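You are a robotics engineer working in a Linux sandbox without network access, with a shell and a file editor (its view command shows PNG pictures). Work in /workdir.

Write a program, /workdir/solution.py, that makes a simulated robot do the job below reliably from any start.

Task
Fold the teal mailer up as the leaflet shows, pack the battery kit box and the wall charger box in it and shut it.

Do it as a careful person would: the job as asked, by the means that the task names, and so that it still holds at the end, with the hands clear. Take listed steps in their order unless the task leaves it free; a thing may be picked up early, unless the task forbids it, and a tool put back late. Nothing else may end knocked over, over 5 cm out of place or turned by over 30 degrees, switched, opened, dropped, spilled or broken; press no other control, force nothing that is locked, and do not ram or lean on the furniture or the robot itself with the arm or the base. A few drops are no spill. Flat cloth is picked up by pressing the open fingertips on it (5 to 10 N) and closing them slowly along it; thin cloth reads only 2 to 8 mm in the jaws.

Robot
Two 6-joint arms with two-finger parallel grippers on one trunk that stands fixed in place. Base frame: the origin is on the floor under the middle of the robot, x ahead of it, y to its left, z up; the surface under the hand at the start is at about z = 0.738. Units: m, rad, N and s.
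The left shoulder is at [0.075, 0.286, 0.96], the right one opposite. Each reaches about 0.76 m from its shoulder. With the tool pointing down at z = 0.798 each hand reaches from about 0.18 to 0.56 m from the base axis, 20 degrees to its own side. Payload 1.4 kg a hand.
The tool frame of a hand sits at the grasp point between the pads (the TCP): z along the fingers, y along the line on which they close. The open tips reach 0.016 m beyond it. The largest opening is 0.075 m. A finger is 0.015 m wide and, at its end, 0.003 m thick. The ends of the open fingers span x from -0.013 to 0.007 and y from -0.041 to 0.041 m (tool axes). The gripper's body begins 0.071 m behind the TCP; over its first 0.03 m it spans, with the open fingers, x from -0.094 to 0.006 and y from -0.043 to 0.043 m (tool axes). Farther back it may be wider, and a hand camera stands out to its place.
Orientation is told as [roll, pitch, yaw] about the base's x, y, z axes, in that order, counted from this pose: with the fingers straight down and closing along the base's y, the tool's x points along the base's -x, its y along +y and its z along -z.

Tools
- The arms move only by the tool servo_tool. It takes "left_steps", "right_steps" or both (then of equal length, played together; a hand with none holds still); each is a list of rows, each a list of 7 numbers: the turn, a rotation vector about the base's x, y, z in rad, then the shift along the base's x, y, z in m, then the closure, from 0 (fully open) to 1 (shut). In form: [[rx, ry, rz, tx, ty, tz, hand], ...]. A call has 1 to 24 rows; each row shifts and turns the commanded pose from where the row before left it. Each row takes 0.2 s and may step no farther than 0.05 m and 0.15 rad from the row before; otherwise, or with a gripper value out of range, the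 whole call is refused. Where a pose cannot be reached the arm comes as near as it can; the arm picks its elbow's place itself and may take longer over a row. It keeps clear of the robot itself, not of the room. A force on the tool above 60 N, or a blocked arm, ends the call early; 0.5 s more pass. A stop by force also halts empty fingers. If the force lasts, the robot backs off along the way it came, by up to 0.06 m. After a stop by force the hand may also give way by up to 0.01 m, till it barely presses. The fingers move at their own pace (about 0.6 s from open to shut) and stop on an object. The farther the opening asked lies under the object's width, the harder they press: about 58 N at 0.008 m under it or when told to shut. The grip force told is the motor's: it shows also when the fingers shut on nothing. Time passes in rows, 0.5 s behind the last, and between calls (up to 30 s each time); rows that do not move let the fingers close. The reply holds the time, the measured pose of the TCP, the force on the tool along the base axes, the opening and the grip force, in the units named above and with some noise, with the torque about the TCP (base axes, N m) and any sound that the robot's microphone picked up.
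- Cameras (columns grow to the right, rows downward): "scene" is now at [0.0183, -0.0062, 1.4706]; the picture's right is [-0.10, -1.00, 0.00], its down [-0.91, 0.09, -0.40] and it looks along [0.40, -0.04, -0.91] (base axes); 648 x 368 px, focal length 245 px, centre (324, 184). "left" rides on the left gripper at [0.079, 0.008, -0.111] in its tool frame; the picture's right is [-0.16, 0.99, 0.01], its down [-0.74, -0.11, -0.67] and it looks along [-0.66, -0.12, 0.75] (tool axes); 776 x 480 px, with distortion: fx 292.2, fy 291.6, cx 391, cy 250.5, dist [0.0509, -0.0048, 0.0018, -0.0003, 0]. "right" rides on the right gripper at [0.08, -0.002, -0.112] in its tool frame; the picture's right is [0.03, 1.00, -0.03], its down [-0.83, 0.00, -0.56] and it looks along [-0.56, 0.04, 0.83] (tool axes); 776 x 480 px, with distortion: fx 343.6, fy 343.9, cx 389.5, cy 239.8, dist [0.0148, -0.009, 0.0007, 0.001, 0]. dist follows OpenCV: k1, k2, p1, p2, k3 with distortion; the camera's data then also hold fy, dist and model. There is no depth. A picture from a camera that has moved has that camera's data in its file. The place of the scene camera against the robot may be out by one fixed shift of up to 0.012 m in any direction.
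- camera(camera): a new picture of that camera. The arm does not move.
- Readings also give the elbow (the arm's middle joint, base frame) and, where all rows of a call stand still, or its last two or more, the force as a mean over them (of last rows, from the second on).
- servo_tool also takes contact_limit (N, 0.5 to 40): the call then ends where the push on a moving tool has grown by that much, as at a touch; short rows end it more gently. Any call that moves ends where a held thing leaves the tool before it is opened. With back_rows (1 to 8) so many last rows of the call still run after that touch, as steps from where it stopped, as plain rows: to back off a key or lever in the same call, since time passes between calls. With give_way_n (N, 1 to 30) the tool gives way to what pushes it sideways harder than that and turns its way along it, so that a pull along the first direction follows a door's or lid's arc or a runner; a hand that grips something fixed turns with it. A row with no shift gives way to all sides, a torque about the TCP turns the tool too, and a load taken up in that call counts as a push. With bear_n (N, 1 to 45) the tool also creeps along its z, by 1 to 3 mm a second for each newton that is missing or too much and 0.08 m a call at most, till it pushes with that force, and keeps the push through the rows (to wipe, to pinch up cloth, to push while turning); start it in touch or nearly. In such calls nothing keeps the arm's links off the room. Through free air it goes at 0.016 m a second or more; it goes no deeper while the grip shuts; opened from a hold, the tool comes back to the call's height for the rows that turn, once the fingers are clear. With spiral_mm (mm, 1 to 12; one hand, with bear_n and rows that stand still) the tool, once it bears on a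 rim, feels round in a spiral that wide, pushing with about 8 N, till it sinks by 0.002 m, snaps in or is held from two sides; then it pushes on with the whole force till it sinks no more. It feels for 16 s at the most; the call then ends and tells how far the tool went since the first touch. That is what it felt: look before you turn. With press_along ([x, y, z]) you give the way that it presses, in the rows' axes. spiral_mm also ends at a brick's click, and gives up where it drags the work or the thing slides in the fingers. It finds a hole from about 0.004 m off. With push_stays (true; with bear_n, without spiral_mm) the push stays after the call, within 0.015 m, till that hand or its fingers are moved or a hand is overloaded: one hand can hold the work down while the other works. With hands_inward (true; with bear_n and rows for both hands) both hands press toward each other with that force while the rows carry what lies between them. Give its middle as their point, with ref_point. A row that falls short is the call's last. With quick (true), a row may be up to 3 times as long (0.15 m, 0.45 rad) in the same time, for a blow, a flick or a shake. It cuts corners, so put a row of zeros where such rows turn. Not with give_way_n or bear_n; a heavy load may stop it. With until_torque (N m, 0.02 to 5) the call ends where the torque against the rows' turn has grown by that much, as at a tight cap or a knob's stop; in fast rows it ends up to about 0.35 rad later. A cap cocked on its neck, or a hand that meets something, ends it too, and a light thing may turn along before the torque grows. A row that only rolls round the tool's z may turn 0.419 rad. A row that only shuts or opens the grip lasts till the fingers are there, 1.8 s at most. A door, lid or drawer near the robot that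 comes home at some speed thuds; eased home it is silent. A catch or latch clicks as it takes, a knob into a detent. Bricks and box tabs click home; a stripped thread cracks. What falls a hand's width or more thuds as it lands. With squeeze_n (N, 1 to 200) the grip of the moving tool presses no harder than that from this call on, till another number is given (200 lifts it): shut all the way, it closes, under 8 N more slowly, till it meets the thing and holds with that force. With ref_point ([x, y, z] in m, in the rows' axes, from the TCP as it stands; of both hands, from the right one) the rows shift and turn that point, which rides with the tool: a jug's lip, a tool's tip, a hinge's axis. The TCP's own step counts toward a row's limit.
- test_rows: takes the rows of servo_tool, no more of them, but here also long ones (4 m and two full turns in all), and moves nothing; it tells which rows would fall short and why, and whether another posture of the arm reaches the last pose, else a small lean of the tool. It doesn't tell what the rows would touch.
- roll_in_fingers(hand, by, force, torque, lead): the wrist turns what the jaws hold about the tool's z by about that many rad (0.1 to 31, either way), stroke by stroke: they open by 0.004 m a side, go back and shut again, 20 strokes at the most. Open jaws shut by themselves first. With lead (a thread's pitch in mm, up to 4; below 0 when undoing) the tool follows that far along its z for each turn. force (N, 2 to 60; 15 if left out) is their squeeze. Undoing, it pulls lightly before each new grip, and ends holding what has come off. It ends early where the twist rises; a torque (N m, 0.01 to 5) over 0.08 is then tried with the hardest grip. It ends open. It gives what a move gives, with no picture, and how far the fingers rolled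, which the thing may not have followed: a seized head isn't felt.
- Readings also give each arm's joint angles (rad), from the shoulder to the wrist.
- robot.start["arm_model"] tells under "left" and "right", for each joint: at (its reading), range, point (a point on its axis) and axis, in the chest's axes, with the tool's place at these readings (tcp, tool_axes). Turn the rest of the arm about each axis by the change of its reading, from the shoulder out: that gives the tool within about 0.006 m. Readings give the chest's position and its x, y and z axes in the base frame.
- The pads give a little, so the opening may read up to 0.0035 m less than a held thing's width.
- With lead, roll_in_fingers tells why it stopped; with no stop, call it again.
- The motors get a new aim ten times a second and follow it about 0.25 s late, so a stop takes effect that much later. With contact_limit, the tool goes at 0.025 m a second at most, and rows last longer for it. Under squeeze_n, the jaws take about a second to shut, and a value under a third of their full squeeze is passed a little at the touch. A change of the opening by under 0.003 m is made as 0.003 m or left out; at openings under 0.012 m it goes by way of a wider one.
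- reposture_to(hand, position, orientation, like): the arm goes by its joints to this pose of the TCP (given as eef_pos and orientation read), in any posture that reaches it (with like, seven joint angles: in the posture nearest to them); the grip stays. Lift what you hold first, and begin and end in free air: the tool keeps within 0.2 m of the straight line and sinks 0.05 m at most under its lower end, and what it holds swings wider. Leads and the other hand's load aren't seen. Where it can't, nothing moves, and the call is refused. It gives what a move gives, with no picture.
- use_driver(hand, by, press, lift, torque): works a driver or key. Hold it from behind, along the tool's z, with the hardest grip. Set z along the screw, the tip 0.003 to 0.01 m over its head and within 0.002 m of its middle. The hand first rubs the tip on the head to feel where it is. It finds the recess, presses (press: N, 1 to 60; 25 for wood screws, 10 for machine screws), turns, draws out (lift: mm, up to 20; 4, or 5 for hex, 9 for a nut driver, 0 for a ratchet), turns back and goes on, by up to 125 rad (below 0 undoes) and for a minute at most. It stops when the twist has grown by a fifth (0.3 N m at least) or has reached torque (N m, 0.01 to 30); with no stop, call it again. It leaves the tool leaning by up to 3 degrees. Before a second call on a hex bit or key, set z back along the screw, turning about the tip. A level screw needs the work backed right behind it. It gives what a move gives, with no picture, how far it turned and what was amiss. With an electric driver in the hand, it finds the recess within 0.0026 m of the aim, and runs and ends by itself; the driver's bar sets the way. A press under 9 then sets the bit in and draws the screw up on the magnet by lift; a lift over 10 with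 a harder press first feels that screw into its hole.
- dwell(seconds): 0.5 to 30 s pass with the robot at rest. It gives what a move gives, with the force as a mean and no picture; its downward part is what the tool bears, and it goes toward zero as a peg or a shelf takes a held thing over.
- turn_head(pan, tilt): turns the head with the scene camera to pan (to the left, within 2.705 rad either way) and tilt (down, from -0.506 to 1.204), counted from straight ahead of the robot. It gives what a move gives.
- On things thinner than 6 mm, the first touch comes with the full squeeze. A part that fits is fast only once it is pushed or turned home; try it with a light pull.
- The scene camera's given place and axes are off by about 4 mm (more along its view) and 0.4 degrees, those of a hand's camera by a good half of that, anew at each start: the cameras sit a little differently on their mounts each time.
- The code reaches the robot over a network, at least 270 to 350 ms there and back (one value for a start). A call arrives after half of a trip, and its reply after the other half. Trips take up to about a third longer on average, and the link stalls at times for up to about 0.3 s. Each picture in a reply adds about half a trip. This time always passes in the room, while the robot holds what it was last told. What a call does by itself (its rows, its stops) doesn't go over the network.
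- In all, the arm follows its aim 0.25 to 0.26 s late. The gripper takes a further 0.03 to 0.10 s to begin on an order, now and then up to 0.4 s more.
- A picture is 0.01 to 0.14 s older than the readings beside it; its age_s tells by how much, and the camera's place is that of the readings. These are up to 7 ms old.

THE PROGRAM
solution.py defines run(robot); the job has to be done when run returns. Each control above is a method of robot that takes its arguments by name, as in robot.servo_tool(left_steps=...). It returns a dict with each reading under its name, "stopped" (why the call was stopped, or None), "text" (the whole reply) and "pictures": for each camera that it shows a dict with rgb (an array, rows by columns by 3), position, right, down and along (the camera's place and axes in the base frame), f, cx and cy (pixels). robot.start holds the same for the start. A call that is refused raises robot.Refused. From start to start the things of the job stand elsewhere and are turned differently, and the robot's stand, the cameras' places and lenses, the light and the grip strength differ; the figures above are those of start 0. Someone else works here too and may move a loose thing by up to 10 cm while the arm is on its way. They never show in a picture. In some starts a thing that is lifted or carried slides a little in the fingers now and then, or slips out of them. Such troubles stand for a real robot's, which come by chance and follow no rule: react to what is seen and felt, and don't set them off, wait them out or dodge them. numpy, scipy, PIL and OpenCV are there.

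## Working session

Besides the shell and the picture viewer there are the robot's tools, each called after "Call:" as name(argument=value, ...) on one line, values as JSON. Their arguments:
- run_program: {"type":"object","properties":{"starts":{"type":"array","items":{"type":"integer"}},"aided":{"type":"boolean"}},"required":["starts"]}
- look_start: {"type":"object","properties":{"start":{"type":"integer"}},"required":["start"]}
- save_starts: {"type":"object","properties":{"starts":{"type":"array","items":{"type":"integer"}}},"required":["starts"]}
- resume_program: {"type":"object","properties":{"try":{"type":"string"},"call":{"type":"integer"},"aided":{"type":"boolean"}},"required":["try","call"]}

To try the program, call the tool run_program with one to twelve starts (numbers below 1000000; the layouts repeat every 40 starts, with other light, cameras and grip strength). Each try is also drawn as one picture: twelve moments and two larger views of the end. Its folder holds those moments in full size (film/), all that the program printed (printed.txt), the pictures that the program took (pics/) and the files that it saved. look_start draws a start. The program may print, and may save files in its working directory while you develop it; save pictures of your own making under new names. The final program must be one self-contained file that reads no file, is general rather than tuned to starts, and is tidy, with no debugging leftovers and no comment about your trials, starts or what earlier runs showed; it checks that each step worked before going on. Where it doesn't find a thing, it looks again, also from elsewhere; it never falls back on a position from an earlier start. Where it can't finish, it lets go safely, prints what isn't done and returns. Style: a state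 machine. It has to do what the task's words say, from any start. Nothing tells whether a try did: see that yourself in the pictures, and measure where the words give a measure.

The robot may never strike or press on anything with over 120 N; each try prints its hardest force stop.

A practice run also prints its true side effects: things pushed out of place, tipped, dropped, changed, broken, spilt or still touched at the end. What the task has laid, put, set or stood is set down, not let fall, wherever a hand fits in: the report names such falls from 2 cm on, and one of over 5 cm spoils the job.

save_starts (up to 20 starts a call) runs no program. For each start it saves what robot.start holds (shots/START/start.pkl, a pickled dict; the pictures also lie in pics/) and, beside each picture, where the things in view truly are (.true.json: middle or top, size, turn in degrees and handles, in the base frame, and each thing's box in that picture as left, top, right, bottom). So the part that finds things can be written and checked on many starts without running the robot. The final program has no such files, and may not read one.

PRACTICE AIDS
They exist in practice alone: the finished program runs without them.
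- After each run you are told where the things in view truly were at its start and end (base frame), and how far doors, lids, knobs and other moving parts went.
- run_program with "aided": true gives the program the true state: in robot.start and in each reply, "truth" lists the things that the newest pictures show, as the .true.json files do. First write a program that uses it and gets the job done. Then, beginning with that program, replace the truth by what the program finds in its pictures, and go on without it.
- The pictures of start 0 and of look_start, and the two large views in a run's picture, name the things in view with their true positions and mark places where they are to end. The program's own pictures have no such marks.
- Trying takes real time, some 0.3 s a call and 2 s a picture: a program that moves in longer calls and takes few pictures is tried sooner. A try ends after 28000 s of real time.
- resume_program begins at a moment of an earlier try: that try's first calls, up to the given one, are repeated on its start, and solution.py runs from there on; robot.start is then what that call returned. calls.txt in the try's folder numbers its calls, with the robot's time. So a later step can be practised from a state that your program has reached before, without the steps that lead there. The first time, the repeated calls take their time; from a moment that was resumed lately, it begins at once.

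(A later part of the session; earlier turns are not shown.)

```bash
cd /workdir && cat src/m_job.py
```

```text
# ---------------------------------------------------------------- looking and handling

TABLE_ABOUT = 0.738


class Moved(Trouble):
    """A thing no longer lies where it was seen."""


def hidden_creases(m):
    """The creases that can hardly be seen under a side wall that is rolled over, or that the latched sides hold fast."""
    fast = ["front", "back", "left outer", "right outer"] if all(map(m.latched, HANDS)) else []
    return fast + [name for side in HANDS if m.angles[side + " outer"] > 30 for name in side_parts(side)[1 if m.rolled(side) else 3:]]


def doubts(m, changed=()):
    """How far the mailer may be off from what is known of it."""
    fast = [name for side in HANDS if m.latched(side) for name in (side + " outer", "front", "back")]
    creases = [0.5 if name in hidden_creases(m) else 12 if name in changed else 1.5 if name in fast else 6 if m.angles[name] > 6 else 2
               for name in NAMES[1:]]
    return spread(0.008, 0.05, creases, tilt=0.1 if 3 < m.angles["back"] < 35 else 0.002)


def track_mailer(views, states):
    """Fit the mailer to pictures after a step that was to lead it through these states, and may have stopped short."""
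    changed = [name for name in NAMES[1:] if np.ptp([state.angles[name] for state in states]) > 4]

    def best(guesses, *others):
        return max([*others, *(Sighting(views, guess, doubts(guess, changed)) for guess in guesses)], key=lambda s: s.score)

    def differ(a, b):
        return np.abs(a.stack - b.stack)[:, :3, :3].max() > 0.25 or np.abs(a.place - b.place)[:3, 3].max() > 0.015

    guesses = []
    for state in states[::-1]:
        rocked = [state.lying(), state.lying(state.angles["back"])] if 3 < state.angles["back"] < 70 else [state]
        guesses += [guess for guess in rocked if all(differ(guess, other) for other in guesses)]
    seen = best(guesses)
    for share, turn in ((0.5, 45), (0.35, 180)):
        if seen.share() < share:
            seen = best([search_mailer(views[-1], guess, turn) for guess in {states[0], states[-1]}], seen)
    for crease in NAMES[1:]:
        shares = [seen.share(name, unseen=crease not in changed) for name in NAMES if crease in (name, PANELS[name].parent)]
        if min(shares) < 0.4 and crease not in hidden_creases(seen.mailer):
            angle = seen.best_angle(crease)
            if abs(angle - seen.mailer.angles[crease]) > 7:
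                seen = best([seen.mailer.bent({crease: angle})], seen)
    return best([seen.mailer])


def parts(paths, first, last):
    return {path.hand: path.stops[first:last] for path in paths}


class Worker:
    """Keeps track of the mailer and the boxes, and carries motions out."""

    def __init__(self, robot):
        self.rig = Rig(robot)
        self.arms = self.rig.arms
        self.planner = Planner(self.arms)
        self.things = self.planner.things
        self.mailer = None
        self.table = None
        self.calibrated_at = None
        self.handling = None
        self.holder = None
        self.passed = []
        self.clicked = set()
        self.filled = False

    @property
    def cartons(self):
        return [self.things[name] for name in CARTONS if name in self.things]

    def plan(self, *choices, limit=0.016, tries=4):
        """Paths for the choice of motions that fits the room best."""
        fits = []
        for scatter in (0, 0.5, 0.7, 0.7)[:tries]:
            for motions in choices:
                fits.append(self.planner.fit(motions, scatter))
            paths, lack, _ = min(fits, key=lambda fit: fit[2])
            if lack < 0.004:
                break
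        if lack > limit:
            raise Trouble("there is no room for a motion")
        return paths

    def travel(self, goals, openings=None):
        """Bring the arms to these joint angles and openings, one after the other."""
        openings = dict.fromkeys(HANDS, 0.0) | (openings or {})

        def go(hand, q):
            arm = self.arms[hand]
            if np.allclose(q, arm.goal_q, atol=1e-3) and arm.opening == openings[hand]:
                return True
            room = self.planner.lacks(self.planner.bodies(hand, arm.goal_q, openings[hand]), self.mailer).max() < 0.002
            for opening in dict.fromkeys([openings[hand]] * int(room) + [arm.opening]):
                route = self.planner.route(hand, q, opening, self.mailer)
                if route:
                    self.rig.open_to(hand, opening)
                    if not opening and not arm.cargo and arm.width > 0.0012:
                        raise Trouble("the fingers have caught something")
                    self.rig.swing({hand: route})
                    self.rig.open_to(hand, openings[hand])
                    return True
            return False

        waiting = [hand for hand, q in goals.items() if not go(hand, q)]
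        if waiting and (waiting[1:] or len(goals) == 1) and not np.any(self.arms[OTHER[waiting[0]]].push):
            go(OTHER[waiting[0]], self.arms[OTHER[waiting[0]]].rest)
        if not all(go(hand, goals[hand]) for hand in waiting):
            raise Trouble("an arm finds no free way")

    def approach(self, paths):
        self.travel({path.hand: path.joints[0] for path in paths}, {path.hand: path.stops[0].opening for path in paths})

    def follow(self, path, first=1, last=None, holder=None):
        """Go along a part of a path; the holding hand braces against the push."""
        stops = path.stops[first:last]
        cuts = [0] + [k + 1 for k, stop in enumerate(stops[:-1]) if stop.exact or stop.then] + [len(stops)]
        for a, b in zip(cuts, cuts[1:]):
            moves, end = {path.hand: stops[a:b]}, stops[b - 1]
            if holder:
                held = holder.stops[-1]
                moves[holder.hand] = [replace(held, force=held.force - np.multiply(stop.force, [0.5, 0.5, 0]))
                                      for stop in stops[a:b]]
            self.passed += [stop.mailer for stop in stops[a:b]]
            self.rig.move(moves)
            if end.then:
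                getattr(self.rig, end.then)(path.hand, end)
            elif end.exact and np.any(end.force):
                self.rig.press_on(path.hand)
            elif end.exact:
                if np.linalg.norm(gap(self.arms[path.hand].tip, end.pose)[0]) > 0.011:
                    raise Trouble("something is in the way of the fingers")
                self.rig.settle([path.hand])

    def hold(self, holder):
        self.approach([holder])
        self.check_stayed()
        self.follow(holder)
        self.holder = holder.hand

    def let_go(self, holder):
        self.holder = None
        self.rig.move({holder.hand: holder.stops[-2::-1]})

    def withdraw(self):
        """Let go and draw each hand back along its fingers, as far as there is room."""
        holder, self.holder = self.holder, None
        for hand in sorted(HANDS, key=lambda hand: hand == holder):
            self.rig.relax(None if hand == holder else holder)
            arm = self.arms[hand]
            for back in (0.11, 0.08, 0.05, 0.025) if arm.tip[2, 3] < self.planner.table + 0.25 else ():
                stop = Stop(pose(0.3 * back * EZ) @ arm.goal @ pose(-0.8 * back * EZ), arm.opening)
                q, miss = arm.solve(stop.pose, arm.goal_q)
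                bodies = self.planner.bodies(hand, q, arm.opening)
                if max(miss - 0.01, 0.015 - deck_gap(bodies[1]), self.planner.lack_between(bodies, self.planner.bodies(OTHER[hand]))) < 0.005:
                    self.rig.move({hand: [stop]})
                    break

    def find_blank(self):
        """Find the flat blank from the head; the level that it lies on tells how the head's camera sits."""
        for pan in (0.1, 0.5, -0.3):
            self.rig.call("turn_head", pan=pan, tilt=1.05)
            view = self.rig.look("scene")
            view.cov = np.diag(np.repeat([0.002, 0.007], 3) ** 2)
            seen = Sighting([view], search_mailer(view, Mailer(pose([0.4, 0.1, TABLE_ABOUT]))), spread(0.01, 0.05, 0.1, 0.01))
            seen = Sighting([view], seen.mailer.lying(), spread(0.005, 0.02, 0.1, 0.01))
            if seen.share() > 0.55:
                self.rig.scene_fix = self.rig.scene_fix @ inv(view.pose) @ seen.cameras[0]
                view.pose = seen.cameras[0]
                self.mailer = Mailer(seen.mailer.lying().place)
                self.planner.table = self.mailer.place[2, 3] - HALF_CARD
                return view
        raise Trouble("the flat mailer is not to be seen")

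    def calibrate(self):
        """Learn each arm's errors from how the flat blank looks in its camera."""
        for hand, arm in self.arms.items():
            for figures in SURVEY:
                paths, lack, _ = self.planner.fit({hand: partial(survey, self.mailer, *figures)})
                if lack > 0.005:
                    continue
                self.approach(paths)
                seen = Sighting([self.rig.look(hand)], self.mailer, spread(1e-5, 1e-5, 0.01, 1e-5, 1e-5))
                if seen.counts[0] > 50 and seen.share() > 0.55:
                    arm.calibrate(seen.cameras[0], seen.cov[-6:, -6:])
            self.travel({hand: arm.rest})
            if len(arm.sightings) < 4:
                raise Trouble("a hand's camera does not find the mailer")
        self.calibrated_at = self.mailer.place

    def spot_cartons(self, views, within=0.16):
        """Note where the boxes lie, if so near to where they were; gives the names of those that no view shows."""
        missing = []
        for name in CARTONS:
            known = self.things.get(name)
            found = [(misfit, carton) for view in views for misfit, carton in search_carton(view, name, self.mailer, self.planner.table)
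                     if not known or np.linalg.norm(gap(known.place, carton.place)[0]) < within]
            if found:
                self.things[name] = min(found, key=lambda pair: pair[0])[1]
            else:
                missing.append(name)
        return missing

    def seek(self, name):
        """Look for a box with the hands' cameras, first where it was last seen."""
        spots = [self.things[name].place[:2, 3]] if name in self.things else []
        for x, y in spots + [(x, y) for y in (-0.15, -0.4, 0.1, 0.4) for x in (0.35, 0.55)]:
            hand = "right" if y < 0.15 else "left"
            with suppress(Trouble):
                self.approach(self.plan({hand: partial(look_at, self.mailer, np.array([x, y, self.planner.table]), 330, 70)}))
                if name not in self.spot_cartons([self.rig.look("scene"), self.rig.look(hand)], 0.6):
                    self.handling = None
                    return
        raise Trouble(f"the {name} is not to be found")

    def see(self):
        """See how the mailer and the boxes are now."""
        views = [self.rig.look(name) for name in (*HANDS, "scene")]
        seen = track_mailer(views, [*self.passed, self.mailer])
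        if seen.share() < 0.35:
            raise Trouble("the mailer does not look as it should")
        m = seen.mailer.lying(seen.mailer.tilt * (seen.mailer.tilt > 2))
        for side in filter(m.rolled, HANDS):
            m = m.bent(dict(zip(side_parts(side), [90] * 5 if side in self.clicked else [88, 50, 105, 90, 90])))
        self.clicked = set(filter(m.latched, HANDS))
        if len(self.clicked) == 2:
            m = m.bent({"front": 90, "back": 90})
        self.mailer = Mailer(pose((self.planner.table + HALF_CARD - m.hinge[2]) * EZ) @ m.place, m.angles)
        if not self.filled:
            self.spot_cartons(views[::-1])

    def observe(self, expected=None):
        """Step back and look."""
        self.passed.insert(0, self.mailer)
        self.mailer = expected or self.mailer
        self.approach(self.plan({hand: partial(watch, self.mailer) for hand in HANDS}, limit=0.05))
        for hand in HANDS:
            self.rig.fix_aim(hand)
        self.see()
        self.passed = []

    def check_stayed(self):
        """Make sure that nobody has moved the mailer while the arms were on their way."""
        seen = Sighting([self.rig.look("scene")], self.mailer, doubts(self.mailer))
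        shift, turn = gap(self.mailer.place, seen.mailer.place)
        if len(seen.fits) > 25 and (seen.share() < 0.35 or np.linalg.norm(shift) > 0.005 or abs(turn[2]) > 0.04):
            raise Moved("the mailer has been moved")

    def begin(self, *choices):
        paths = self.plan(*choices)
        self.approach(paths[::-1])
        self.check_stayed()
        return paths

    def pairs(self, motion, hold, hands=HANDS):
        return [{hand: partial(motion, self.mailer.lying()), OTHER[hand]: partial(hold, self.mailer)} for hand in hands]

    def fold(self, motion, hold, hands=HANDS):
        """One of these hands makes the motion while the other holds the mailer."""
        work, holder = self.plan(*self.pairs(motion, hold, hands))
        self.hold(holder)
        self.mailer = holder.stops[-1].mailer
        self.approach([work])
        self.rig.clicks, held = 0, sum(stop.held for stop in work.stops)
        try:
            self.follow(work, last=held, holder=holder)
        finally:
            if motion is fold_side:
                self.passed.append(self.mailer.bent(dict(zip(side_parts(work.hand), SPRUNG_SIDE))))
                self.clicked |= {work.hand} if self.rig.clicks else set()
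            if motion is tuck_flap:
                self.passed.append(self.mailer.bent(MISSED_TUCK))
        self.let_go(holder)
        if work.stops[held:]:
            self.follow(work, held)
        self.observe(work.stops[-1].mailer)

    def flatten(self):
        """Tip the mailer back onto its base."""
        holder, = self.plan(*({hand: partial(hold_base, self.mailer)} for hand in HANDS))
        self.hold(holder)
        self.let_go(holder)
        self.observe(self.mailer.lying())

    def slide_mailer(self, spot):
        m = self.mailer.lying()
        way = sliding_way(m, self.table, spot)
        if m.angles["lid"] > 25 and self.filled:
            holds = [dict.fromkeys(HANDS, hold_rim)]
        elif any(map(m.latched, HANDS)):
            holds = [{hand: hold_wall} for hand in filter(m.latched, HANDS)]
        elif m.angles["front"] > 25:
            holds = [{hand: hold_front} for hand in HANDS]
        else:
            holds = [dict.fromkeys(HANDS, partial(hold_corner, 1 if m.heading + spot[2] > 0 else -1))]
        paths = self.begin(*({hand: partial(drag, hold, way) for hand, hold in choice.items()} for choice in holds))
        self.passed += way
        self.rig.move(parts(paths, 1, 2))
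        self.rig.settle([path.hand for path in paths], 0.002, 2)
        self.rig.move(parts(paths, 2, 4))
        self.rig.slide(parts(paths, 4, -4))
        self.rig.move(parts(paths, -4, None))
        self.observe(way[-1])

    def reach_carton(self, hand, name, motion):
        """Bring the hand over a box and look at it from there; gives the path for where the box truly lies."""
        for _ in range(3):
            guess = self.things[name]
            path, = self.plan({hand: motion(guess)}, tries=1)
            self.approach([path])
            found, misfit = fit_carton(self.rig.look(hand), guess, self.mailer)
            if misfit > 0.3:
                break
            self.things[name] = found = found.facing(guess.heading)
            if np.linalg.norm((spot_of(found) - spot_of(guess))[:2]) < 0.012 and np.cos(found.heading - guess.heading) > 0.98:
                return self.plan({hand: motion(found)}, tries=1)[0]
        raise Moved(f"the {name} has been moved")

    def grips(self, hand, carton, goals, height):
        """The box, turned the way that the hand takes it, and the first of the goals that it can be carried to."""
        def fits(end, goal, height):
            return self.planner.fit({hand: partial(shift_carton, self.mailer, goal, height, end)})[1] < 0.005

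        away = unit(carton.place[:2, 3] - SHOULDER[hand])
        ends = [end for end in map(carton.facing, (carton.heading, carton.heading + np.pi))
                if end.place[:2, 0] @ away > -0.3 and fits(end, end.place, 0.02)]
        return next(((end, goal) for goal, end in product(goals, ends) if fits(end, goal, height)), None)

    def carry(self, name, goals_for, height):
        """Carry a box to the first that suits of a hand's goals; a box that can't be gripped is drawn nearer instead."""
        self.handling, carton = name, self.things[name]
        distance = {hand: np.linalg.norm(carton.place[:2, 3] - SHOULDER[hand]) for hand in HANDS}
        for hand in sorted(HANDS, key=lambda hand: distance[hand] + 0.1 * SIDE[hand]):
            if stretch(hand, spot_of(carton)[None])[0] < 0.11:
                self.travel({OTHER[hand]: self.arms[OTHER[hand]].rest})
                if grip := self.grips(hand, carton, goals_for(hand), height):
                    self.things[name], goal = grip
                    self.move_carton(hand, name, goal, height)
                    break
        else:
            hand = min(HANDS, key=distance.get)
            self.travel({OTHER[hand]: self.arms[OTHER[hand]].rest})
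            goal = nearer_spot(carton, hand, self.table, taken(self.mailer, [other for other in self.cartons if other is not carton]))
            self.follow(self.reach_carton(hand, name, lambda carton: partial(draw_carton, self.mailer, goal, carton)))
            self.things[name] = replace(carton, place=goal)
        self.seek(name)

    def move_carton(self, hand, name, goal, height):
        rig, arm = self.rig, self.arms[hand]
        path = self.reach_carton(hand, name, lambda carton: partial(shift_carton, self.mailer, goal, height, carton))
        over, _, around, above, there = path.stops
        self.follow(path, last=3)
        rig.open_to(hand, 0, squeeze_n=7)
        carton = self.things[name]
        if abs(arm.width - carton.size[1]) > 0.008:
            raise Trouble(f"the fingers have missed the {name}")
        arm.cargo = replace(self.things.pop(name), place=inv(around.pose) @ carton.place)
        try:
            rig.move({hand: [replace(over, opening=0)]})
            self.travel({hand: path.joints[3]})
            rig.settle([hand])
            self.check_stayed()
        except Trouble:
            if arm.width > 0.02:
                self.travel({hand: path.joints[0]})
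                self.set_down(hand, around, over)
            raise
        else:
            self.set_down(hand, there, above)
        finally:
            if arm.cargo:
                self.things[name], arm.cargo = replace(carton, place=pose([*arm.tip[:2, 3], self.table.z])), None

    def set_down(self, hand, there, above):
        rig, arm = self.rig, self.arms[hand]
        rig.move({hand: [there.shifted(0.012 * EZ, opening=0, exact=False)]})
        rig.settle([hand])
        rig.move({hand: [there.shifted(-0.001 * EZ, opening=0, speed=0.03)]})
        carton, arm.cargo = arm.cargo, None
        self.things[carton.name] = replace(carton, place=there.pose @ carton.place)
        rig.open_to(hand, there.opening, squeeze_n=200)
        rig.move({hand: [above]})


# ---------------------------------------------------------------- the job

class Stuck(Exception):
    """A step has been tried too often."""


class Job(Worker):
    """A state machine. Each state checks its step against what was last seen and names the next state;
    after anything is done to the mailer, the checks begin again from the first."""

    def __init__(self, robot):
        super().__init__(robot)
        self.tries = Counter()
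        self.state = "survey"

    def count(self, step, most=4):
        self.tries[step] += 1
        if self.tries[step] > most:
            raise Stuck(f"{step} did not work")

    def attempt(self, motion, hold, side=None):
        self.count(f"{side or ''} {motion.__name__}".strip().replace("_", " "))
        self.fold(motion, hold, [side] if side else HANDS)
        return "clear"

    def packed(self, carton):
        corners = apply(inv(self.mailer.place), carton.points(FLANKS))
        return bool((np.abs(corners[..., :2]) < [0.071, 0.107]).all())

    def survey(self):
        self.count("finding the things")
        self.rig.swing({hand: [arm.rest] for hand, arm in self.arms.items()})
        view = self.find_blank()
        missing = self.spot_cartons([view])
        self.calibrate()
        for name in missing:
            self.seek(name)
        self.table = self.things["surroundings"] = Table(view, self.mailer, self.cartons)
        return "clear"

    def clear(self):
        """Put the boxes out of the way of the folding."""
        if all(map(self.mailer.latched, HANDS)):
            return "finish" if self.mailer.closed else "place"
        zone = working_zone(self.mailer, self.table)
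        for carton in sorted(self.cartons, key=lambda carton: carton.place[0, 3]):
            others = taken(self.mailer, [other for other in self.cartons if other is not carton])
            spots = partial(parking_spots, carton, table=self.table, zone=zone, others=others)
            now, best = crowding(carton, [spot_of(carton), spot_of(replace(carton, place=spots("right")[0]))], zone)
            step = f"moving the {carton.name} aside"
            if now > best + (0.04 if self.tries[step] else 0.005) and self.tries[step] < 6:
                self.count(step, 6)
                self.carry(carton.name, spots, 0.035)
                return "clear"
        return "place"

    def place(self):
        """Slide the mailer to where both hands can work on it."""
        m = self.mailer.lying()
        spot = best_spot(m, self.table)
        now, best = awkwardness(m, self.table, np.array([spot_of(m), spot]))
        if now > best + 2 and np.linalg.norm((spot - spot_of(m)) * [1, 0.6, 0.15]) > 0.008 and self.mailer.tilt < 10 and self.tries["sliding the mailer"] < 12:
            self.count("sliding the mailer", 12)
            self.slide_mailer(spot)
            return "clear"
        if max(m.angles.values()) < 4 and np.linalg.norm(gap(self.calibrated_at, m.place)[0]) > 0.08:
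            self.travel({hand: arm.rest for hand, arm in self.arms.items()})
            self.mailer = Mailer(m.place)
            self.calibrate()
        return "walls"

    def walls(self):
        angles = self.mailer.angles
        if angles["back"] < 16 or angles["front"] < 25:
            self.attempt(raise_front, hold_back)
            # A lid that has not come up was caught under the leaflet's edge.
            self.table.margin += 0.012 * (self.mailer.angles["back"] < 16 and self.mailer.angles["front"] > 25)
            return "clear"
        if self.mailer.tilt > 4:
            self.count("laying the base flat")
            self.flatten()
            return "clear"
        if angles["back"] < 35:
            return self.attempt(raise_back, hold_base)
        if angles["back"] < 70 and max(angles[side + " back ear"] for side in HANDS) < 45:
            return self.attempt(crease_back, hold_side)
        if angles["front"] < 70 and max(angles[side + " front ear"] for side in HANDS) < 45:
            return self.attempt(crease_front, hold_base_rear)
        return "ears"

    def ears(self):
        for side in HANDS:
            for ear, motion in ((" back ear", crease_back_ear), (" front ear", twist_front_ear)):
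                if self.mailer.angles[side + ear] < 66 and self.mailer.angles[side + " outer"] < 20:
                    return self.attempt(motion, hold_side, side)
        return "sides"

    def sides(self):
        m = self.mailer
        for side in (side for side in HANDS if not m.latched(side)):
            outer, top, inner = (m.angles[name] for name in side_parts(side)[:3])
            tries = self.tries[f"{side} fold side"]
            if m.point(side + " inner", 0, SIDE[side] * 250)[2] - m.place[2, 3] < 0.01 + 0.004 * tries and outer < 30:
                return self.attempt(lift_side, hold_inside, side)
            if outer < 32 and top + inner > 60:
                return self.attempt(pull_side, hold_inside, side)
            for wall, motion in (("front", stand_front), ("back", stand_back)):
                if m.angles[wall] < 83 and self.tries["stand " + wall] <= tries and not m.latched(OTHER[side]):
                    self.tries["stand " + wall] += 1
                    self.fold(motion, hold_side, [side])
                    return "clear"
            return self.attempt(fold_side, hold_inside, side)
        return "pack"

    def pack(self):
        for carton, y in zip(self.cartons, (0.033, -0.038)):
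            if not self.packed(carton):
                self.count(f"packing the {carton.name}", 6)
                self.carry(carton.name, lambda hand: [self.mailer.place @ pose([0.002, y, HALF_CARD])], 0.09)
                return "clear"
        self.filled = True
        for carton in self.cartons:
            del self.things[carton.name]
        return "flaps"

    def flaps(self):
        angles = self.mailer.angles
        if angles["lid"] < 25:
            for side in HANDS:
                if angles[side + " wing"] < 38:
                    return self.attempt(twist_wing, hold_wall, side)
            if angles["flap"] < 36:
                return self.attempt(twist_flap, hold_wall)
        return "shut"

    def shut(self):
        m = self.mailer
        if m.angles["lid"] < 28:
            self.count("leading the wings in")
            paths = self.begin({hand: partial(lead_wings, m) for hand in HANDS})
            self.passed += [stop.mailer for stop in paths[0].stops]
            self.rig.move(parts(paths, 1, 2))
            self.rig.settle(HANDS)
            self.rig.move(parts(paths, 2, None))
            self.observe(paths[0].stops[-1].mailer.bent({"lid": 45}))
            return "clear"
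        return self.attempt(lift_lid if m.angles["lid"] > 58 and m.angles["flap"] < 80 else tuck_flap, hold_rim)

    def recover(self):
        """Let go, step back and look again."""
        self.count("recovering", 16)
        self.withdraw()
        if not self.table:
            return "survey"
        with suppress(Trouble):
            self.see()
        self.observe()
        if self.handling:
            self.seek(self.handling)
        return "clear"

    def finish(self):
        self.travel({hand: arm.rest for hand, arm in self.arms.items()})
        return "done"

    def give_up(self):
        with suppress(Trouble):
            self.withdraw()
            if self.mailer:
                self.finish()
        return "done"

    def step(self):
        try:
            self.state = getattr(self, self.state)()
        except Stuck as why:
            print(f"Not done: {why}, so the mailer is not folded, packed and shut.")
            self.state = "give_up"
        except Trouble as why:
            print(f"In state {self.state}: {why}")
            self.state = "recover"


def run(robot):
    job = Job(robot)
    while job.state != "done":
        job.step()
```

```bash
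cd /workdir && cat src/e_rig.py src/z_dev.py; cat mk.sh lg.sh st.sh; cat exp/w2.py exp/f0.py
```

```text
# ---------------------------------------------------------------- the robot as a whole

class Trouble(Exception):
    """A step did not work out."""


def attitude(heading, tilt=0.0, roll=0.0):
    """A hand's turn, in degrees: its body lies towards the heading from its tips; tilt swings the tips that way."""
    return rotv(heading * DEG * EZ) @ rotv(roll * DEG * EX) @ rotv(-tilt * DEG * EY) @ TOOL_DOWN


@dataclass
class Stop:
    """A pose of the fingertips on a path, the opening (mm) and push (N) there, and what the mailer does then.

    The fingers may touch and clasp what is named. The push acts at a point told from the fingertips."""
    pose: np.ndarray
    opening: float = 0.0
    force: tuple = (0.0, 0.0, 0.0)
    mailer: Mailer = None
    touch: tuple = ()
    clasp: tuple = ()
    speed: float = 0.08
    pause: int = 0
    exact: bool = False
    then: str = None
    held: bool = True
    at: tuple = (0.0, 0.0, 0.0)

    def shifted(self, by, **changes):
        return replace(self, pose=pose(by) @ self.pose, **changes)

    def rows_from(self, last):
        shift, turn = gap(last.pose, self.pose)
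        return 1 + int(max(np.linalg.norm(shift) / (0.2 * self.speed), np.linalg.norm(turn) / min(0.1, 1.5 * self.speed),
                           np.linalg.norm(np.subtract(self.force, last.force)) / min(4, 80 * self.speed),
                           abs(self.opening - last.opening) / 8 * (self.speed < 0.07)))


class Rig:
    """Moves the fingertips to true poses and takes pictures."""

    def __init__(self, robot):
        self.robot = robot
        self.arms = {hand: Arm(robot.start, hand) for hand in HANDS}
        self.scene_fix = np.eye(4)
        self.clicks = 0

    def call(self, name, **arguments):
        try:
            reply = getattr(self.robot, name)(**arguments)
        except self.robot.Refused as refusal:
            raise Trouble(f"a call was refused: {refusal}") from refusal
        for arm in self.arms.values():
            arm.take(reply)
        self.clicks += sum(line.count("click") for line in reply["text"].split("\n") if line.startswith("heard"))
        return reply

    def look(self, name):
        view = View(name, self.robot.camera(camera=name)["pictures"][name])
        if name == "scene":
            view.pose = view.pose @ self.scene_fix
        else:
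            arm = self.arms[name]
            arm.q = arm.solve_read(view.pose @ inv(arm.mount), arm.q)
            view.pose = arm.true_camera(arm.q, arm.way)
            doubt = np.interp(len(arm.sightings), [0, 1, 5, 7], [6, 3.5, 2.5, 1])
            view.cov = np.diag(np.repeat([0.003, 0.012], 3) * doubt) ** 2
        for hand, arm in self.arms.items():
            balls = arm.balls(arm.q, arm.width / MM)
            view.hide(np.vstack([balls[:2 * len(FINGER) + 25], balls[-6:]]) if hand == name else balls)
        return view

    def send(self, aims, **options):
        """Send one call's worth of aims. Gives how many are done, and why the call was cut short if it was."""
        rows, ends = {hand: [] for hand in aims}, [0]
        count = len(next(iter(aims.values())))
        for k in range(int(np.ceil(count / np.ceil(count / 22)))):
            gaps = {hand: gap(self.arms[hand].aim, aims[hand][k][0]) for hand in aims}
            pieces = 1 + int(max(max(np.linalg.norm(shift) / 0.048, np.linalg.norm(turn) / 0.145)
                                 for shift, turn in gaps.values()))
            if k and ends[-1] + pieces > 24:
                break
            ends.append(ends[-1] + pieces)
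            for hand, (shift, turn) in gaps.items():
                self.arms[hand].aim, opening = aims[hand][k]
                rows[hand] += [np.r_[turn / pieces, shift / pieces, np.clip(1 - opening / WIDE, 0, 1)].tolist()] * pieces
        reply = self.call("servo_tool", **{hand + "_steps": rows[hand] for hand in aims}, **options)
        why = reply["stopped"] or next((line for line in reply["text"].split("\n") if "out of reach" in line), None)
        if not why:
            return len(ends) - 1, None
        for hand in HANDS if reply["stopped"] else aims:
            self.arms[hand].aim, self.arms[hand].aim_known = read_pose(reply, hand), False
        row = re.search(r"row (\d+)", why)
        return int(np.searchsorted(ends, int(row[1]) if row else 1)) - 1, why

    def play(self, aims, **options):
        """Go through lists of aims. Card that slips from the fingers, or a row a little short, is no reason to stop."""
        hitches, carrying = 0, any(self.arms[hand].cargo for hand in aims)
        while any(aims.values()):
            done, why = self.send(aims, **options)
            if why:
                hitches += 1
                short = re.search(r"short by ([\d.]+) m", why)
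                done += bool(short)
                if hitches > 8 or not (float(short[1]) < 0.05 if short else "left the tool" in why and not carrying):
                    raise Trouble(why)
            aims = {hand: rest[done:] for hand, rest in aims.items()}

    def fix_aim(self, hand):
        """After a call that was cut short, tell the robot the hand's aim anew."""
        arm = self.arms[hand]
        turn = Rotation.from_matrix(arm.aim[:3, :3] @ TOOL_DOWN).as_euler("xyz")
        if arm.aim_known:
            return
        with suppress(Trouble):
            self.call("reposture_to", hand=hand, position=arm.aim[:3, 3].tolist(), orientation=turn.tolist(),
                      like=np.insert(arm.aim_q, 2, 0).tolist())
            arm.aim_known = True

    def move(self, paths, **options):
        """Lead the fingertips along straight lines through stops; the hands pass their k-th stops together."""
        arms = {hand: self.arms[hand] for hand in paths}
        last = {hand: Stop(arm.goal, arm.opening, arm.push) for hand, arm in arms.items()}
        rows, first = {hand: [] for hand in paths}, {hand: arm.opening for hand, arm in arms.items()}
        for stops in zip(*paths.values()):
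            stops = dict(zip(paths, stops))
            count = max(stops[hand].rows_from(last[hand]) for hand in paths)
            for hand, arm in arms.items():
                a, b = last[hand], stops[hand]
                arm.push_at = b.at
                for u in np.arange(1, count + 1) / count:
                    arm.push = (1 - u) * np.asarray(a.force) + u * np.asarray(b.force)
                    arm.opening = (1 - u) * a.opening + u * b.opening
                    rows[hand].append(arm.row_to(arm.solve(blend(a.pose, b.pose, u), arm.goal_q)[0]))
                rows[hand] += [arm.row_to(arm.goal_q)] * max(stop.pause for stop in stops.values())
            last = stops
        if any(opening != first[hand] for hand in paths for _, opening in rows[hand]):
            # The fingers answer about a row sooner than the arm.
            for hand in paths:
                aims, openings = zip(*rows[hand])
                rows[hand] = list(zip(aims + aims[-1:], (first[hand],) + openings))
        self.play(rows, **options)

    def settle(self, hands, within=0.0012, tries=3):
        """Trim the aims until the fingertips rest where they should."""
        for _ in range(tries):
            rows = {}
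            for hand in hands:
                arm = self.arms[hand]
                if np.linalg.norm(gap(arm.tip, arm.goal)[0]) > within:
                    goal = arm.goal_q
                    short = goal - arm.q
                    arm.trim += 0.8 * short * (short * arm.way > 0)
                    arm.trim += 0.5 * short * (short * arm.way <= 0)
                    arm.goal_q = goal - short * (np.abs(short) > 0.002)
                    rows[hand] = [arm.row_to(goal)]
            if not rows:
                return
            self.play(rows)

    def steady(self, hand, stop):
        self.settle([hand], 0.002)

    def check_hold(self, hand, stop):
        if np.linalg.norm(gap(self.arms[hand].tip, stop.pose)[0]) > 0.022:
            raise Trouble("the finger has slipped off the edge")

    def check_pinch(self, hand, stop):
        if self.arms[hand].width < 0.0008:
            raise Trouble("the fingers have missed the card")

    def press_on(self, hand, within=0.0012, tries=5):
        """Push harder until the fingertips have got as far as they should against what resists them."""
        arm = self.arms[hand]
        way = unit(arm.push)
        for _ in range(tries):
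            short = gap(arm.tip, arm.goal)[0] @ way
            if short < within:
                return
            stiffness = 1 / (way @ arm.compliance() @ way)
            self.move({hand: [Stop(arm.goal, arm.opening, arm.push + min(3.0, 0.3 + stiffness * short) * way)]})

    def slide(self, paths):
        """Drag what the hands hold along these stops, and pull harder at the end until it has come all the way."""
        arms = {hand: self.arms[hand] for hand in paths}
        offsets = {hand: gap(arm.tip, arm.goal)[0] for hand, arm in arms.items()}
        self.move(paths)
        for _ in range(4):
            shorts = {hand: (gap(arm.tip, arm.goal)[0] - offsets[hand]) * [1, 1, 0] for hand, arm in arms.items()}
            if max(map(np.linalg.norm, shorts.values())) < 0.004:
                return
            self.move({hand: [Stop(arm.goal, arm.opening, arm.push + np.clip(200 * shorts[hand], -1.5, 1.5), pause=1)]
                       for hand, arm in arms.items()})

    def ratchet(self, hand, stop):
        """Squeeze again and again until the doubled wall is as thin as it should be."""
        arm, stop = self.arms[hand], replace(stop, speed=0.08)
        for _ in range(8):
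            if arm.width > 0.0105:
                self.move({hand: [replace(stop, opening=arm.width / MM + 7, pause=1), stop]})
        if arm.width < 0.005:
            raise Trouble("the side wall has slipped from the fingers")

    def press_home(self, hand, stop):
        """Press as hard as the robot allows, with the fingers loose and rocked against the wall by turns, until the tabs click."""
        arm = self.arms[hand]
        for rock in (-4, 2, -5, 4, -3, 5, -4):
            more = np.clip(49 + 4 * (rock < 0) - np.linalg.norm(arm.force), -4, min(8, 64 - np.linalg.norm(arm.push)))
            rocked = pose(stop.at, rotv(SIDE[hand] * rock * DEG * stop.pose[0, :3])) @ pose(np.negative(stop.at))
            self.move({hand: [replace(stop, pose=stop.pose @ rocked, opening=stop.opening + 4 * (rock < 0),
                                      force=arm.push + more * unit(arm.push))]})
            if self.clicks and rock > 0:
                return

    def relax(self, holder=None):
        """Let the arms rest where they are and open the fingers; only a hand that holds the mailer down goes on doing so."""
        for hand, arm in self.arms.items():
            arm.push, arm.trim, arm.goal_q = -10.0 * (hand == holder) * EZ, np.zeros(6), arm.q
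            if not arm.cargo and arm.width > 0.001 and hand != holder:
                arm.opening = np.clip(arm.width / MM + 12, 44, WIDE)
        self.play({hand: [arm.row_to(arm.q)] * 3 for hand, arm in self.arms.items()}, squeeze_n=200)

    def open_to(self, hand, opening, **options):
        if opening != self.arms[hand].opening:
            self.arms[hand].opening = opening
            self.play({hand: [(self.arms[hand].aim, opening)]}, **options)

    def swing(self, routes):
        """Go by the joints through these lists of joint angles, all hands in the same time."""
        ways, lengths = {}, {}
        for hand, route in routes.items():
            arm = self.arms[hand]
            knots = [arm.goal_q, *route]
            ways[hand] = np.vstack([knots[0]] + [np.linspace(a, b, 9)[1:] for a, b in zip(knots, knots[1:])])
            poses = [arm.chain(q)[0] for q in ways[hand]]
            lengths[hand] = np.cumsum([0] + [max(np.linalg.norm(shift) / 0.04, np.linalg.norm(turn) / 0.13, 1e-6)
                                             for shift, turn in map(gap, poses, poses[1:])])
        sizes = np.r_[0.3, np.ones(int(max(length[-1] for length in lengths.values()))), 0.5, 0.2, 0.06]
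        rows = {}
        for hand, length in lengths.items():
            arm, rows[hand] = self.arms[hand], []
            for u in np.cumsum(sizes) / sizes.sum() * length[-1]:
                arm.trim *= 0.7
                rows[hand].append(arm.row_to(np.array([np.interp(u, length, joint) for joint in ways[hand].T])))
        self.play(rows)
        for hand in routes:
            self.arms[hand].learn_lag()

import pickle, time, os, traceback, glob, hashlib
np.set_printoptions(precision=1, suppress=True, linewidth=200)
TRUE={n:'teal mailer '+{'front':'front wall','back':'back wall','flap':'tuck flap'}.get(n,n.replace('wing','lid wing').replace('outer','outer wall').replace('inner','inner wall').replace('top','wall top')) for n in PANELS if n!='base'}
SHORT={n:{'lid':'lid','flap':'flap'}.get(n,''.join(w[0] if w in HANDS else w[0].upper() for w in n.split())) for n in TRUE}
def log(*a,end='\n'):
    with open('log.txt','a') as f: f.write(' '.join(map(str,a))+end)
def key_of(r): return hashlib.md5(repr([r.get(k) for k in ('left_eef_pos','right_eef_pos','left_joint angles','right_joint angles','left_force')]).encode()).hexdigest()[:8]
class Spy:
    def __init__(s, robot, n=0):
        s.r=robot; s.n=n; s.start=robot.start; s.Refused=robot.Refused; s.truth={}; s.note(robot.start); s.last=robot.start; s.t=0
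    def note(s, r):
        for t in r.get('truth') or []: s.truth[t['name']]=t; t['n']=s.n
        s.t=r.get('time_s',0)
    def __getattr__(s, name):
        f=getattr(s.r,name)
        def g(**k):
            s.n+=1; r=f(**k); s.last=r
            if name=='camera': s.note(r)
            for l in r['text'].split('\n'):
                if not any(l.startswith(p) for p in ('left_','right_','time_s','chest','head pan','left joints','right joints','taken','stops so far')): log('   [%d] %s'%(s.n,l[:110]))
            return r
        return g
def plain(o):
    if isinstance(o,Spy): return None
    if isinstance(o,Counter): return o
    if isinstance(o,dict): return {k:plain(v) for k,v in o.items()}
    if isinstance(o,list): return [plain(v) for v in o]
    if isinstance(o,View): return ('__view__',o.name,dict(rgb=o.rgb,f=o.focal[0],fy=o.focal[1],cx=o.centre[0]+.5,cy=o.centre[1]+.5,dist=o.dist,position=o.pose[:3,3],right=o.pose[:3,0],down=o.pose[:3,1],along=o.pose[:3,2]),o.cov,np.packbits(o.free))
    if type(o).__name__ in ('Job','Rig','Arm','Planner','Mailer','Carton','Table'): return ('__obj__',type(o).__name__,plain(o.__dict__))
    return o
def rich(o):
    if isinstance(o,Counter): return o
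    if isinstance(o,dict): return {k:rich(v) for k,v in o.items()}
    if isinstance(o,list): return [rich(v) for v in o]
    if isinstance(o,tuple) and o and isinstance(o[0],str):
        if o[0]=='__obj__':
            c=globals()[o[1]]; x=c.__new__(c); x.__dict__.update(rich(o[2])); return Mailer(x.place,x.angles) if c is Mailer else x
        if o[0]=='__view__':
            v=View(o[1],o[2]); v.cov=o[3]; v.free=np.unpackbits(o[4])[:v.free.size].reshape(v.free.shape); return v
    return o
def load(path,robot=None):
    n,st=pickle.load(open(path,'rb')); job=rich(st)
    job.arms=job.planner.arms=job.rig.arms; job.things=job.planner.things
    job.rig.robot=Spy(robot,n) if robot else None
    job.__dict__.setdefault('clicked',set()); job.__dict__.setdefault('holder',None); job.__dict__.setdefault('filled',False)
    return job
def ck(run,n=None): return load(sorted(glob.glob('/workdir/runs/%s/ck_%s_*.pkl'%(run+'*'*(len(run)==3),'*' if n is None else '%04d'%n)))[-1])
def fm(v,k=1000,p=0): return ','.join('%.*f'%(p,x*k) for x in v)
def told(paths): return ' '.join("%s%s%s"%(p.hand[0], str(np.round(p.values).astype(int).tolist()).replace(' ',''), " ".join("%s%d@%d" % (n, l.max() / MM, l.argmax()) for n, l in zip("RMTDO", p.lacks.T) if l.max() > 0.003)) for p in paths)
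def hook(cls,name):
    def deco(f):
        old=getattr(cls,name); setattr(cls,name,lambda *a,**k:f(old,*a,**k))
    return deco
def instrument(job):
    S=job.rig.robot; G=globals(); G['print']=log; tr=track_mailer
    def track(views,states):
        t0=time.process_time(); seen=tr(views,states); before,expected=states[0],states[-1]; m=seen.mailer; T={n:S.truth[t]['now'] for n,t in TRUE.items() if t in S.truth and S.truth[t]['n']>S.n-3}
        pickle.dump(plain(dict(views=views,states=list(states),true=T)),open('sight_%04d.pkl'%S.n,'wb'))
        log(' %d saw %.2f'%(S.n,seen.share()),'@%s/%.1f'%(fm(m.place[:2,3]),m.heading/DEG) if np.linalg.norm((spot_of(m)-spot_of(before))*[1,1,.1])>.003 else '','tilt%.1f'%(np.arccos(m.place[2,2])/DEG) if m.place[2,2]<.9997 else '',
            *['%s=%.0f%s'%(SHORT[n],a,'(%.0f)'%T[n] if abs(T.get(n,a)-a)>3 else '') for n,a in m.angles.items() if abs(a-before.angles[n])>4 or abs(a-expected.angles[n])>8 or abs(T.get(n,a)-a)>6],'%.0fs'%(time.process_time()-t0))
        return seen
    G['track_mailer']=track
    @hook(Worker,'plan')
    def _(old,s,*c,**k):
        t=time.process_time(); name=next(iter(c[0].values())).func.__name__; lim=k.pop('limit',None); p=old(s,*c,limit=9,**k); l=s.planner.lacks_of(p); b=l[-len(p[0].stops):]
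        if name not in ('watch','look_at','shift_carton') or l.max()>0.004: log('%d PLAN'%S.n,name,told(p),'B%d@%d'%(b.max()/MM,b.argmax()) if b.max()>.003 else '','%.0fs'%(time.process_time()-t))
        if l.max()>(lim or old.__kwdefaults__['limit']): raise Trouble("there is no room for a motion")
        return p
    @hook(Rig,'move')
    def _(old,s,paths,**k):
        if STEP and WATCH[0]<=S.n<WATCH[1] and len(next(iter(paths.values())))>1:
            for i in range(len(next(iter(paths.values())))): s.move({h:p[i:i+1] for h,p in paths.items()},**k)
            return
        try: old(s,paths,**k)
        finally:
            B=inv(job.mailer.lying().place)
            with open('moves.txt','a') as f: f.write('%d'%S.n+''.join(' |%s %s e%s F%s p%s w%.1f q%.2f'%(h[0],fm((B@a.tip)[:3,3]),fm(B[:3,:3]@gap(a.goal,a.tip)[0],p=1),fm(B[:3,:3]@a.force,1),fm(B[:3,:3]@a.push,1),a.width*1000,a.q[2]) for h,a in s.arms.items() if h in paths or np.any(a.push))+'\n')
        if WATCH[0]<=S.n<WATCH[1]:
            for c in WATCH[2:]: s.look(c)
            t=S.truth.get('teal mailer back wall'); log('   %d true'%S.n,'@%s/%.0f'%(fm(t['pivot']),np.arctan2(t['axis'][0],-t['axis'][1])/DEG) if t and t['n']>S.n-3 else '',*['%s=%.0f'%(SHORT[n],S.truth[t]['now']) for n,t in TRUE.items() if t in S.truth and S.truth[t]['n']>S.n-3 and abs(S.truth[t]['now']-job.mailer.angles[n])>3])
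    @hook(Worker,'spot_cartons')
    def _(old,s,*a):
        was=dict(s.things); r=old(s,*a)
        for c in s.cartons:
            if c.name not in was or np.linalg.norm(gap(c.place,was[c.name].place)[0])>0.006 or abs(np.sin(c.heading-was[c.name].heading))>0.1: log('  box',c.name[0],fm(c.place[:2,3]),'%.0f'%(c.heading/DEG),'was %s %.0f'%(fm(was[c.name].place[:2,3]),was[c.name].heading/DEG) if c.name in was else '')
        return r
    @hook(Arm,'calibrate')
    def _(old,s,*a): s.fit=old(s,*a)
    @hook(Worker,'calibrate')
    def _(old,s):
        old(s); log('cal',*[np.round(a.fit,1) for a in s.arms.values()])
WATCH=(0,0); UNTIL=lambda job:False; SETUP=lambda job:None
def run(robot):
    if robot.start.get('time_s',9)>1:
        f=glob.glob('/workdir/runs/%s/ck_%04d*.pkl'%FROM) or glob.glob('/workdir/runs/%s*/ck_%04d*.pkl'%FROM)
        job=load(f[-1],robot); log('resumed',f[-1])
    else: job=Job(Spy(robot))
    instrument(job); S=job.rig.robot; saved=S.n; t0=time.time(); r0=job.tries['recovering']
    try:
        SETUP(job)
        while job.state!='done' and not UNTIL(job) and job.tries['recovering']<r0+MOST:
            job.step()
            if S.n>saved:
                saved=S.n; pickle.dump((S.n,plain(job)),open('ck_%04d_.pkl'%S.n,'wb'))
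    except Exception: log(traceback.format_exc()[-900:])
    log('END',job.state,S.n,'real %.0f cpu %.0f'%(time.time()-t0,time.process_time()))
MOST=4; STEP=False
cat src/[a-y]_*.py src/z_dev.py $1 > solution.py; [ -n "$2" ] && echo "FROM=('$2',$3)" >> solution.py; python3 -m py_compile solution.py
for d in "$@"; do for f in runs/$d/log.txt runs/${d}_*/log.txt; do [ -f $f ] || continue; echo "== $f"; sed 's/ [lr][TI]=[0-9()]*//g; s/  */ /g; s/stopped in row.*the held thing left the tool.*/LEFT/' $f | grep -v "true *$" | grep -v '^cal' | cut -c1-170; done; done
for d in runs/$1*; do (grep " true" $d/log.txt | sed 's/^ *//'; cat $d/moves.txt) | sort -n -s -k1,1 | sed "s/ q[0-9.]*//g; s/|$2 [^|]*//" | awk '/true/{ $1="";$2=""; printf "%s", $0; next}{printf "\n%s",$0}END{print ""}' | grep '|'; done
MOST=1; STEP=False; WATCH=(535,600,'scene'); UNTIL=lambda job: job.tries['left fold side']>0
MOST=3
```

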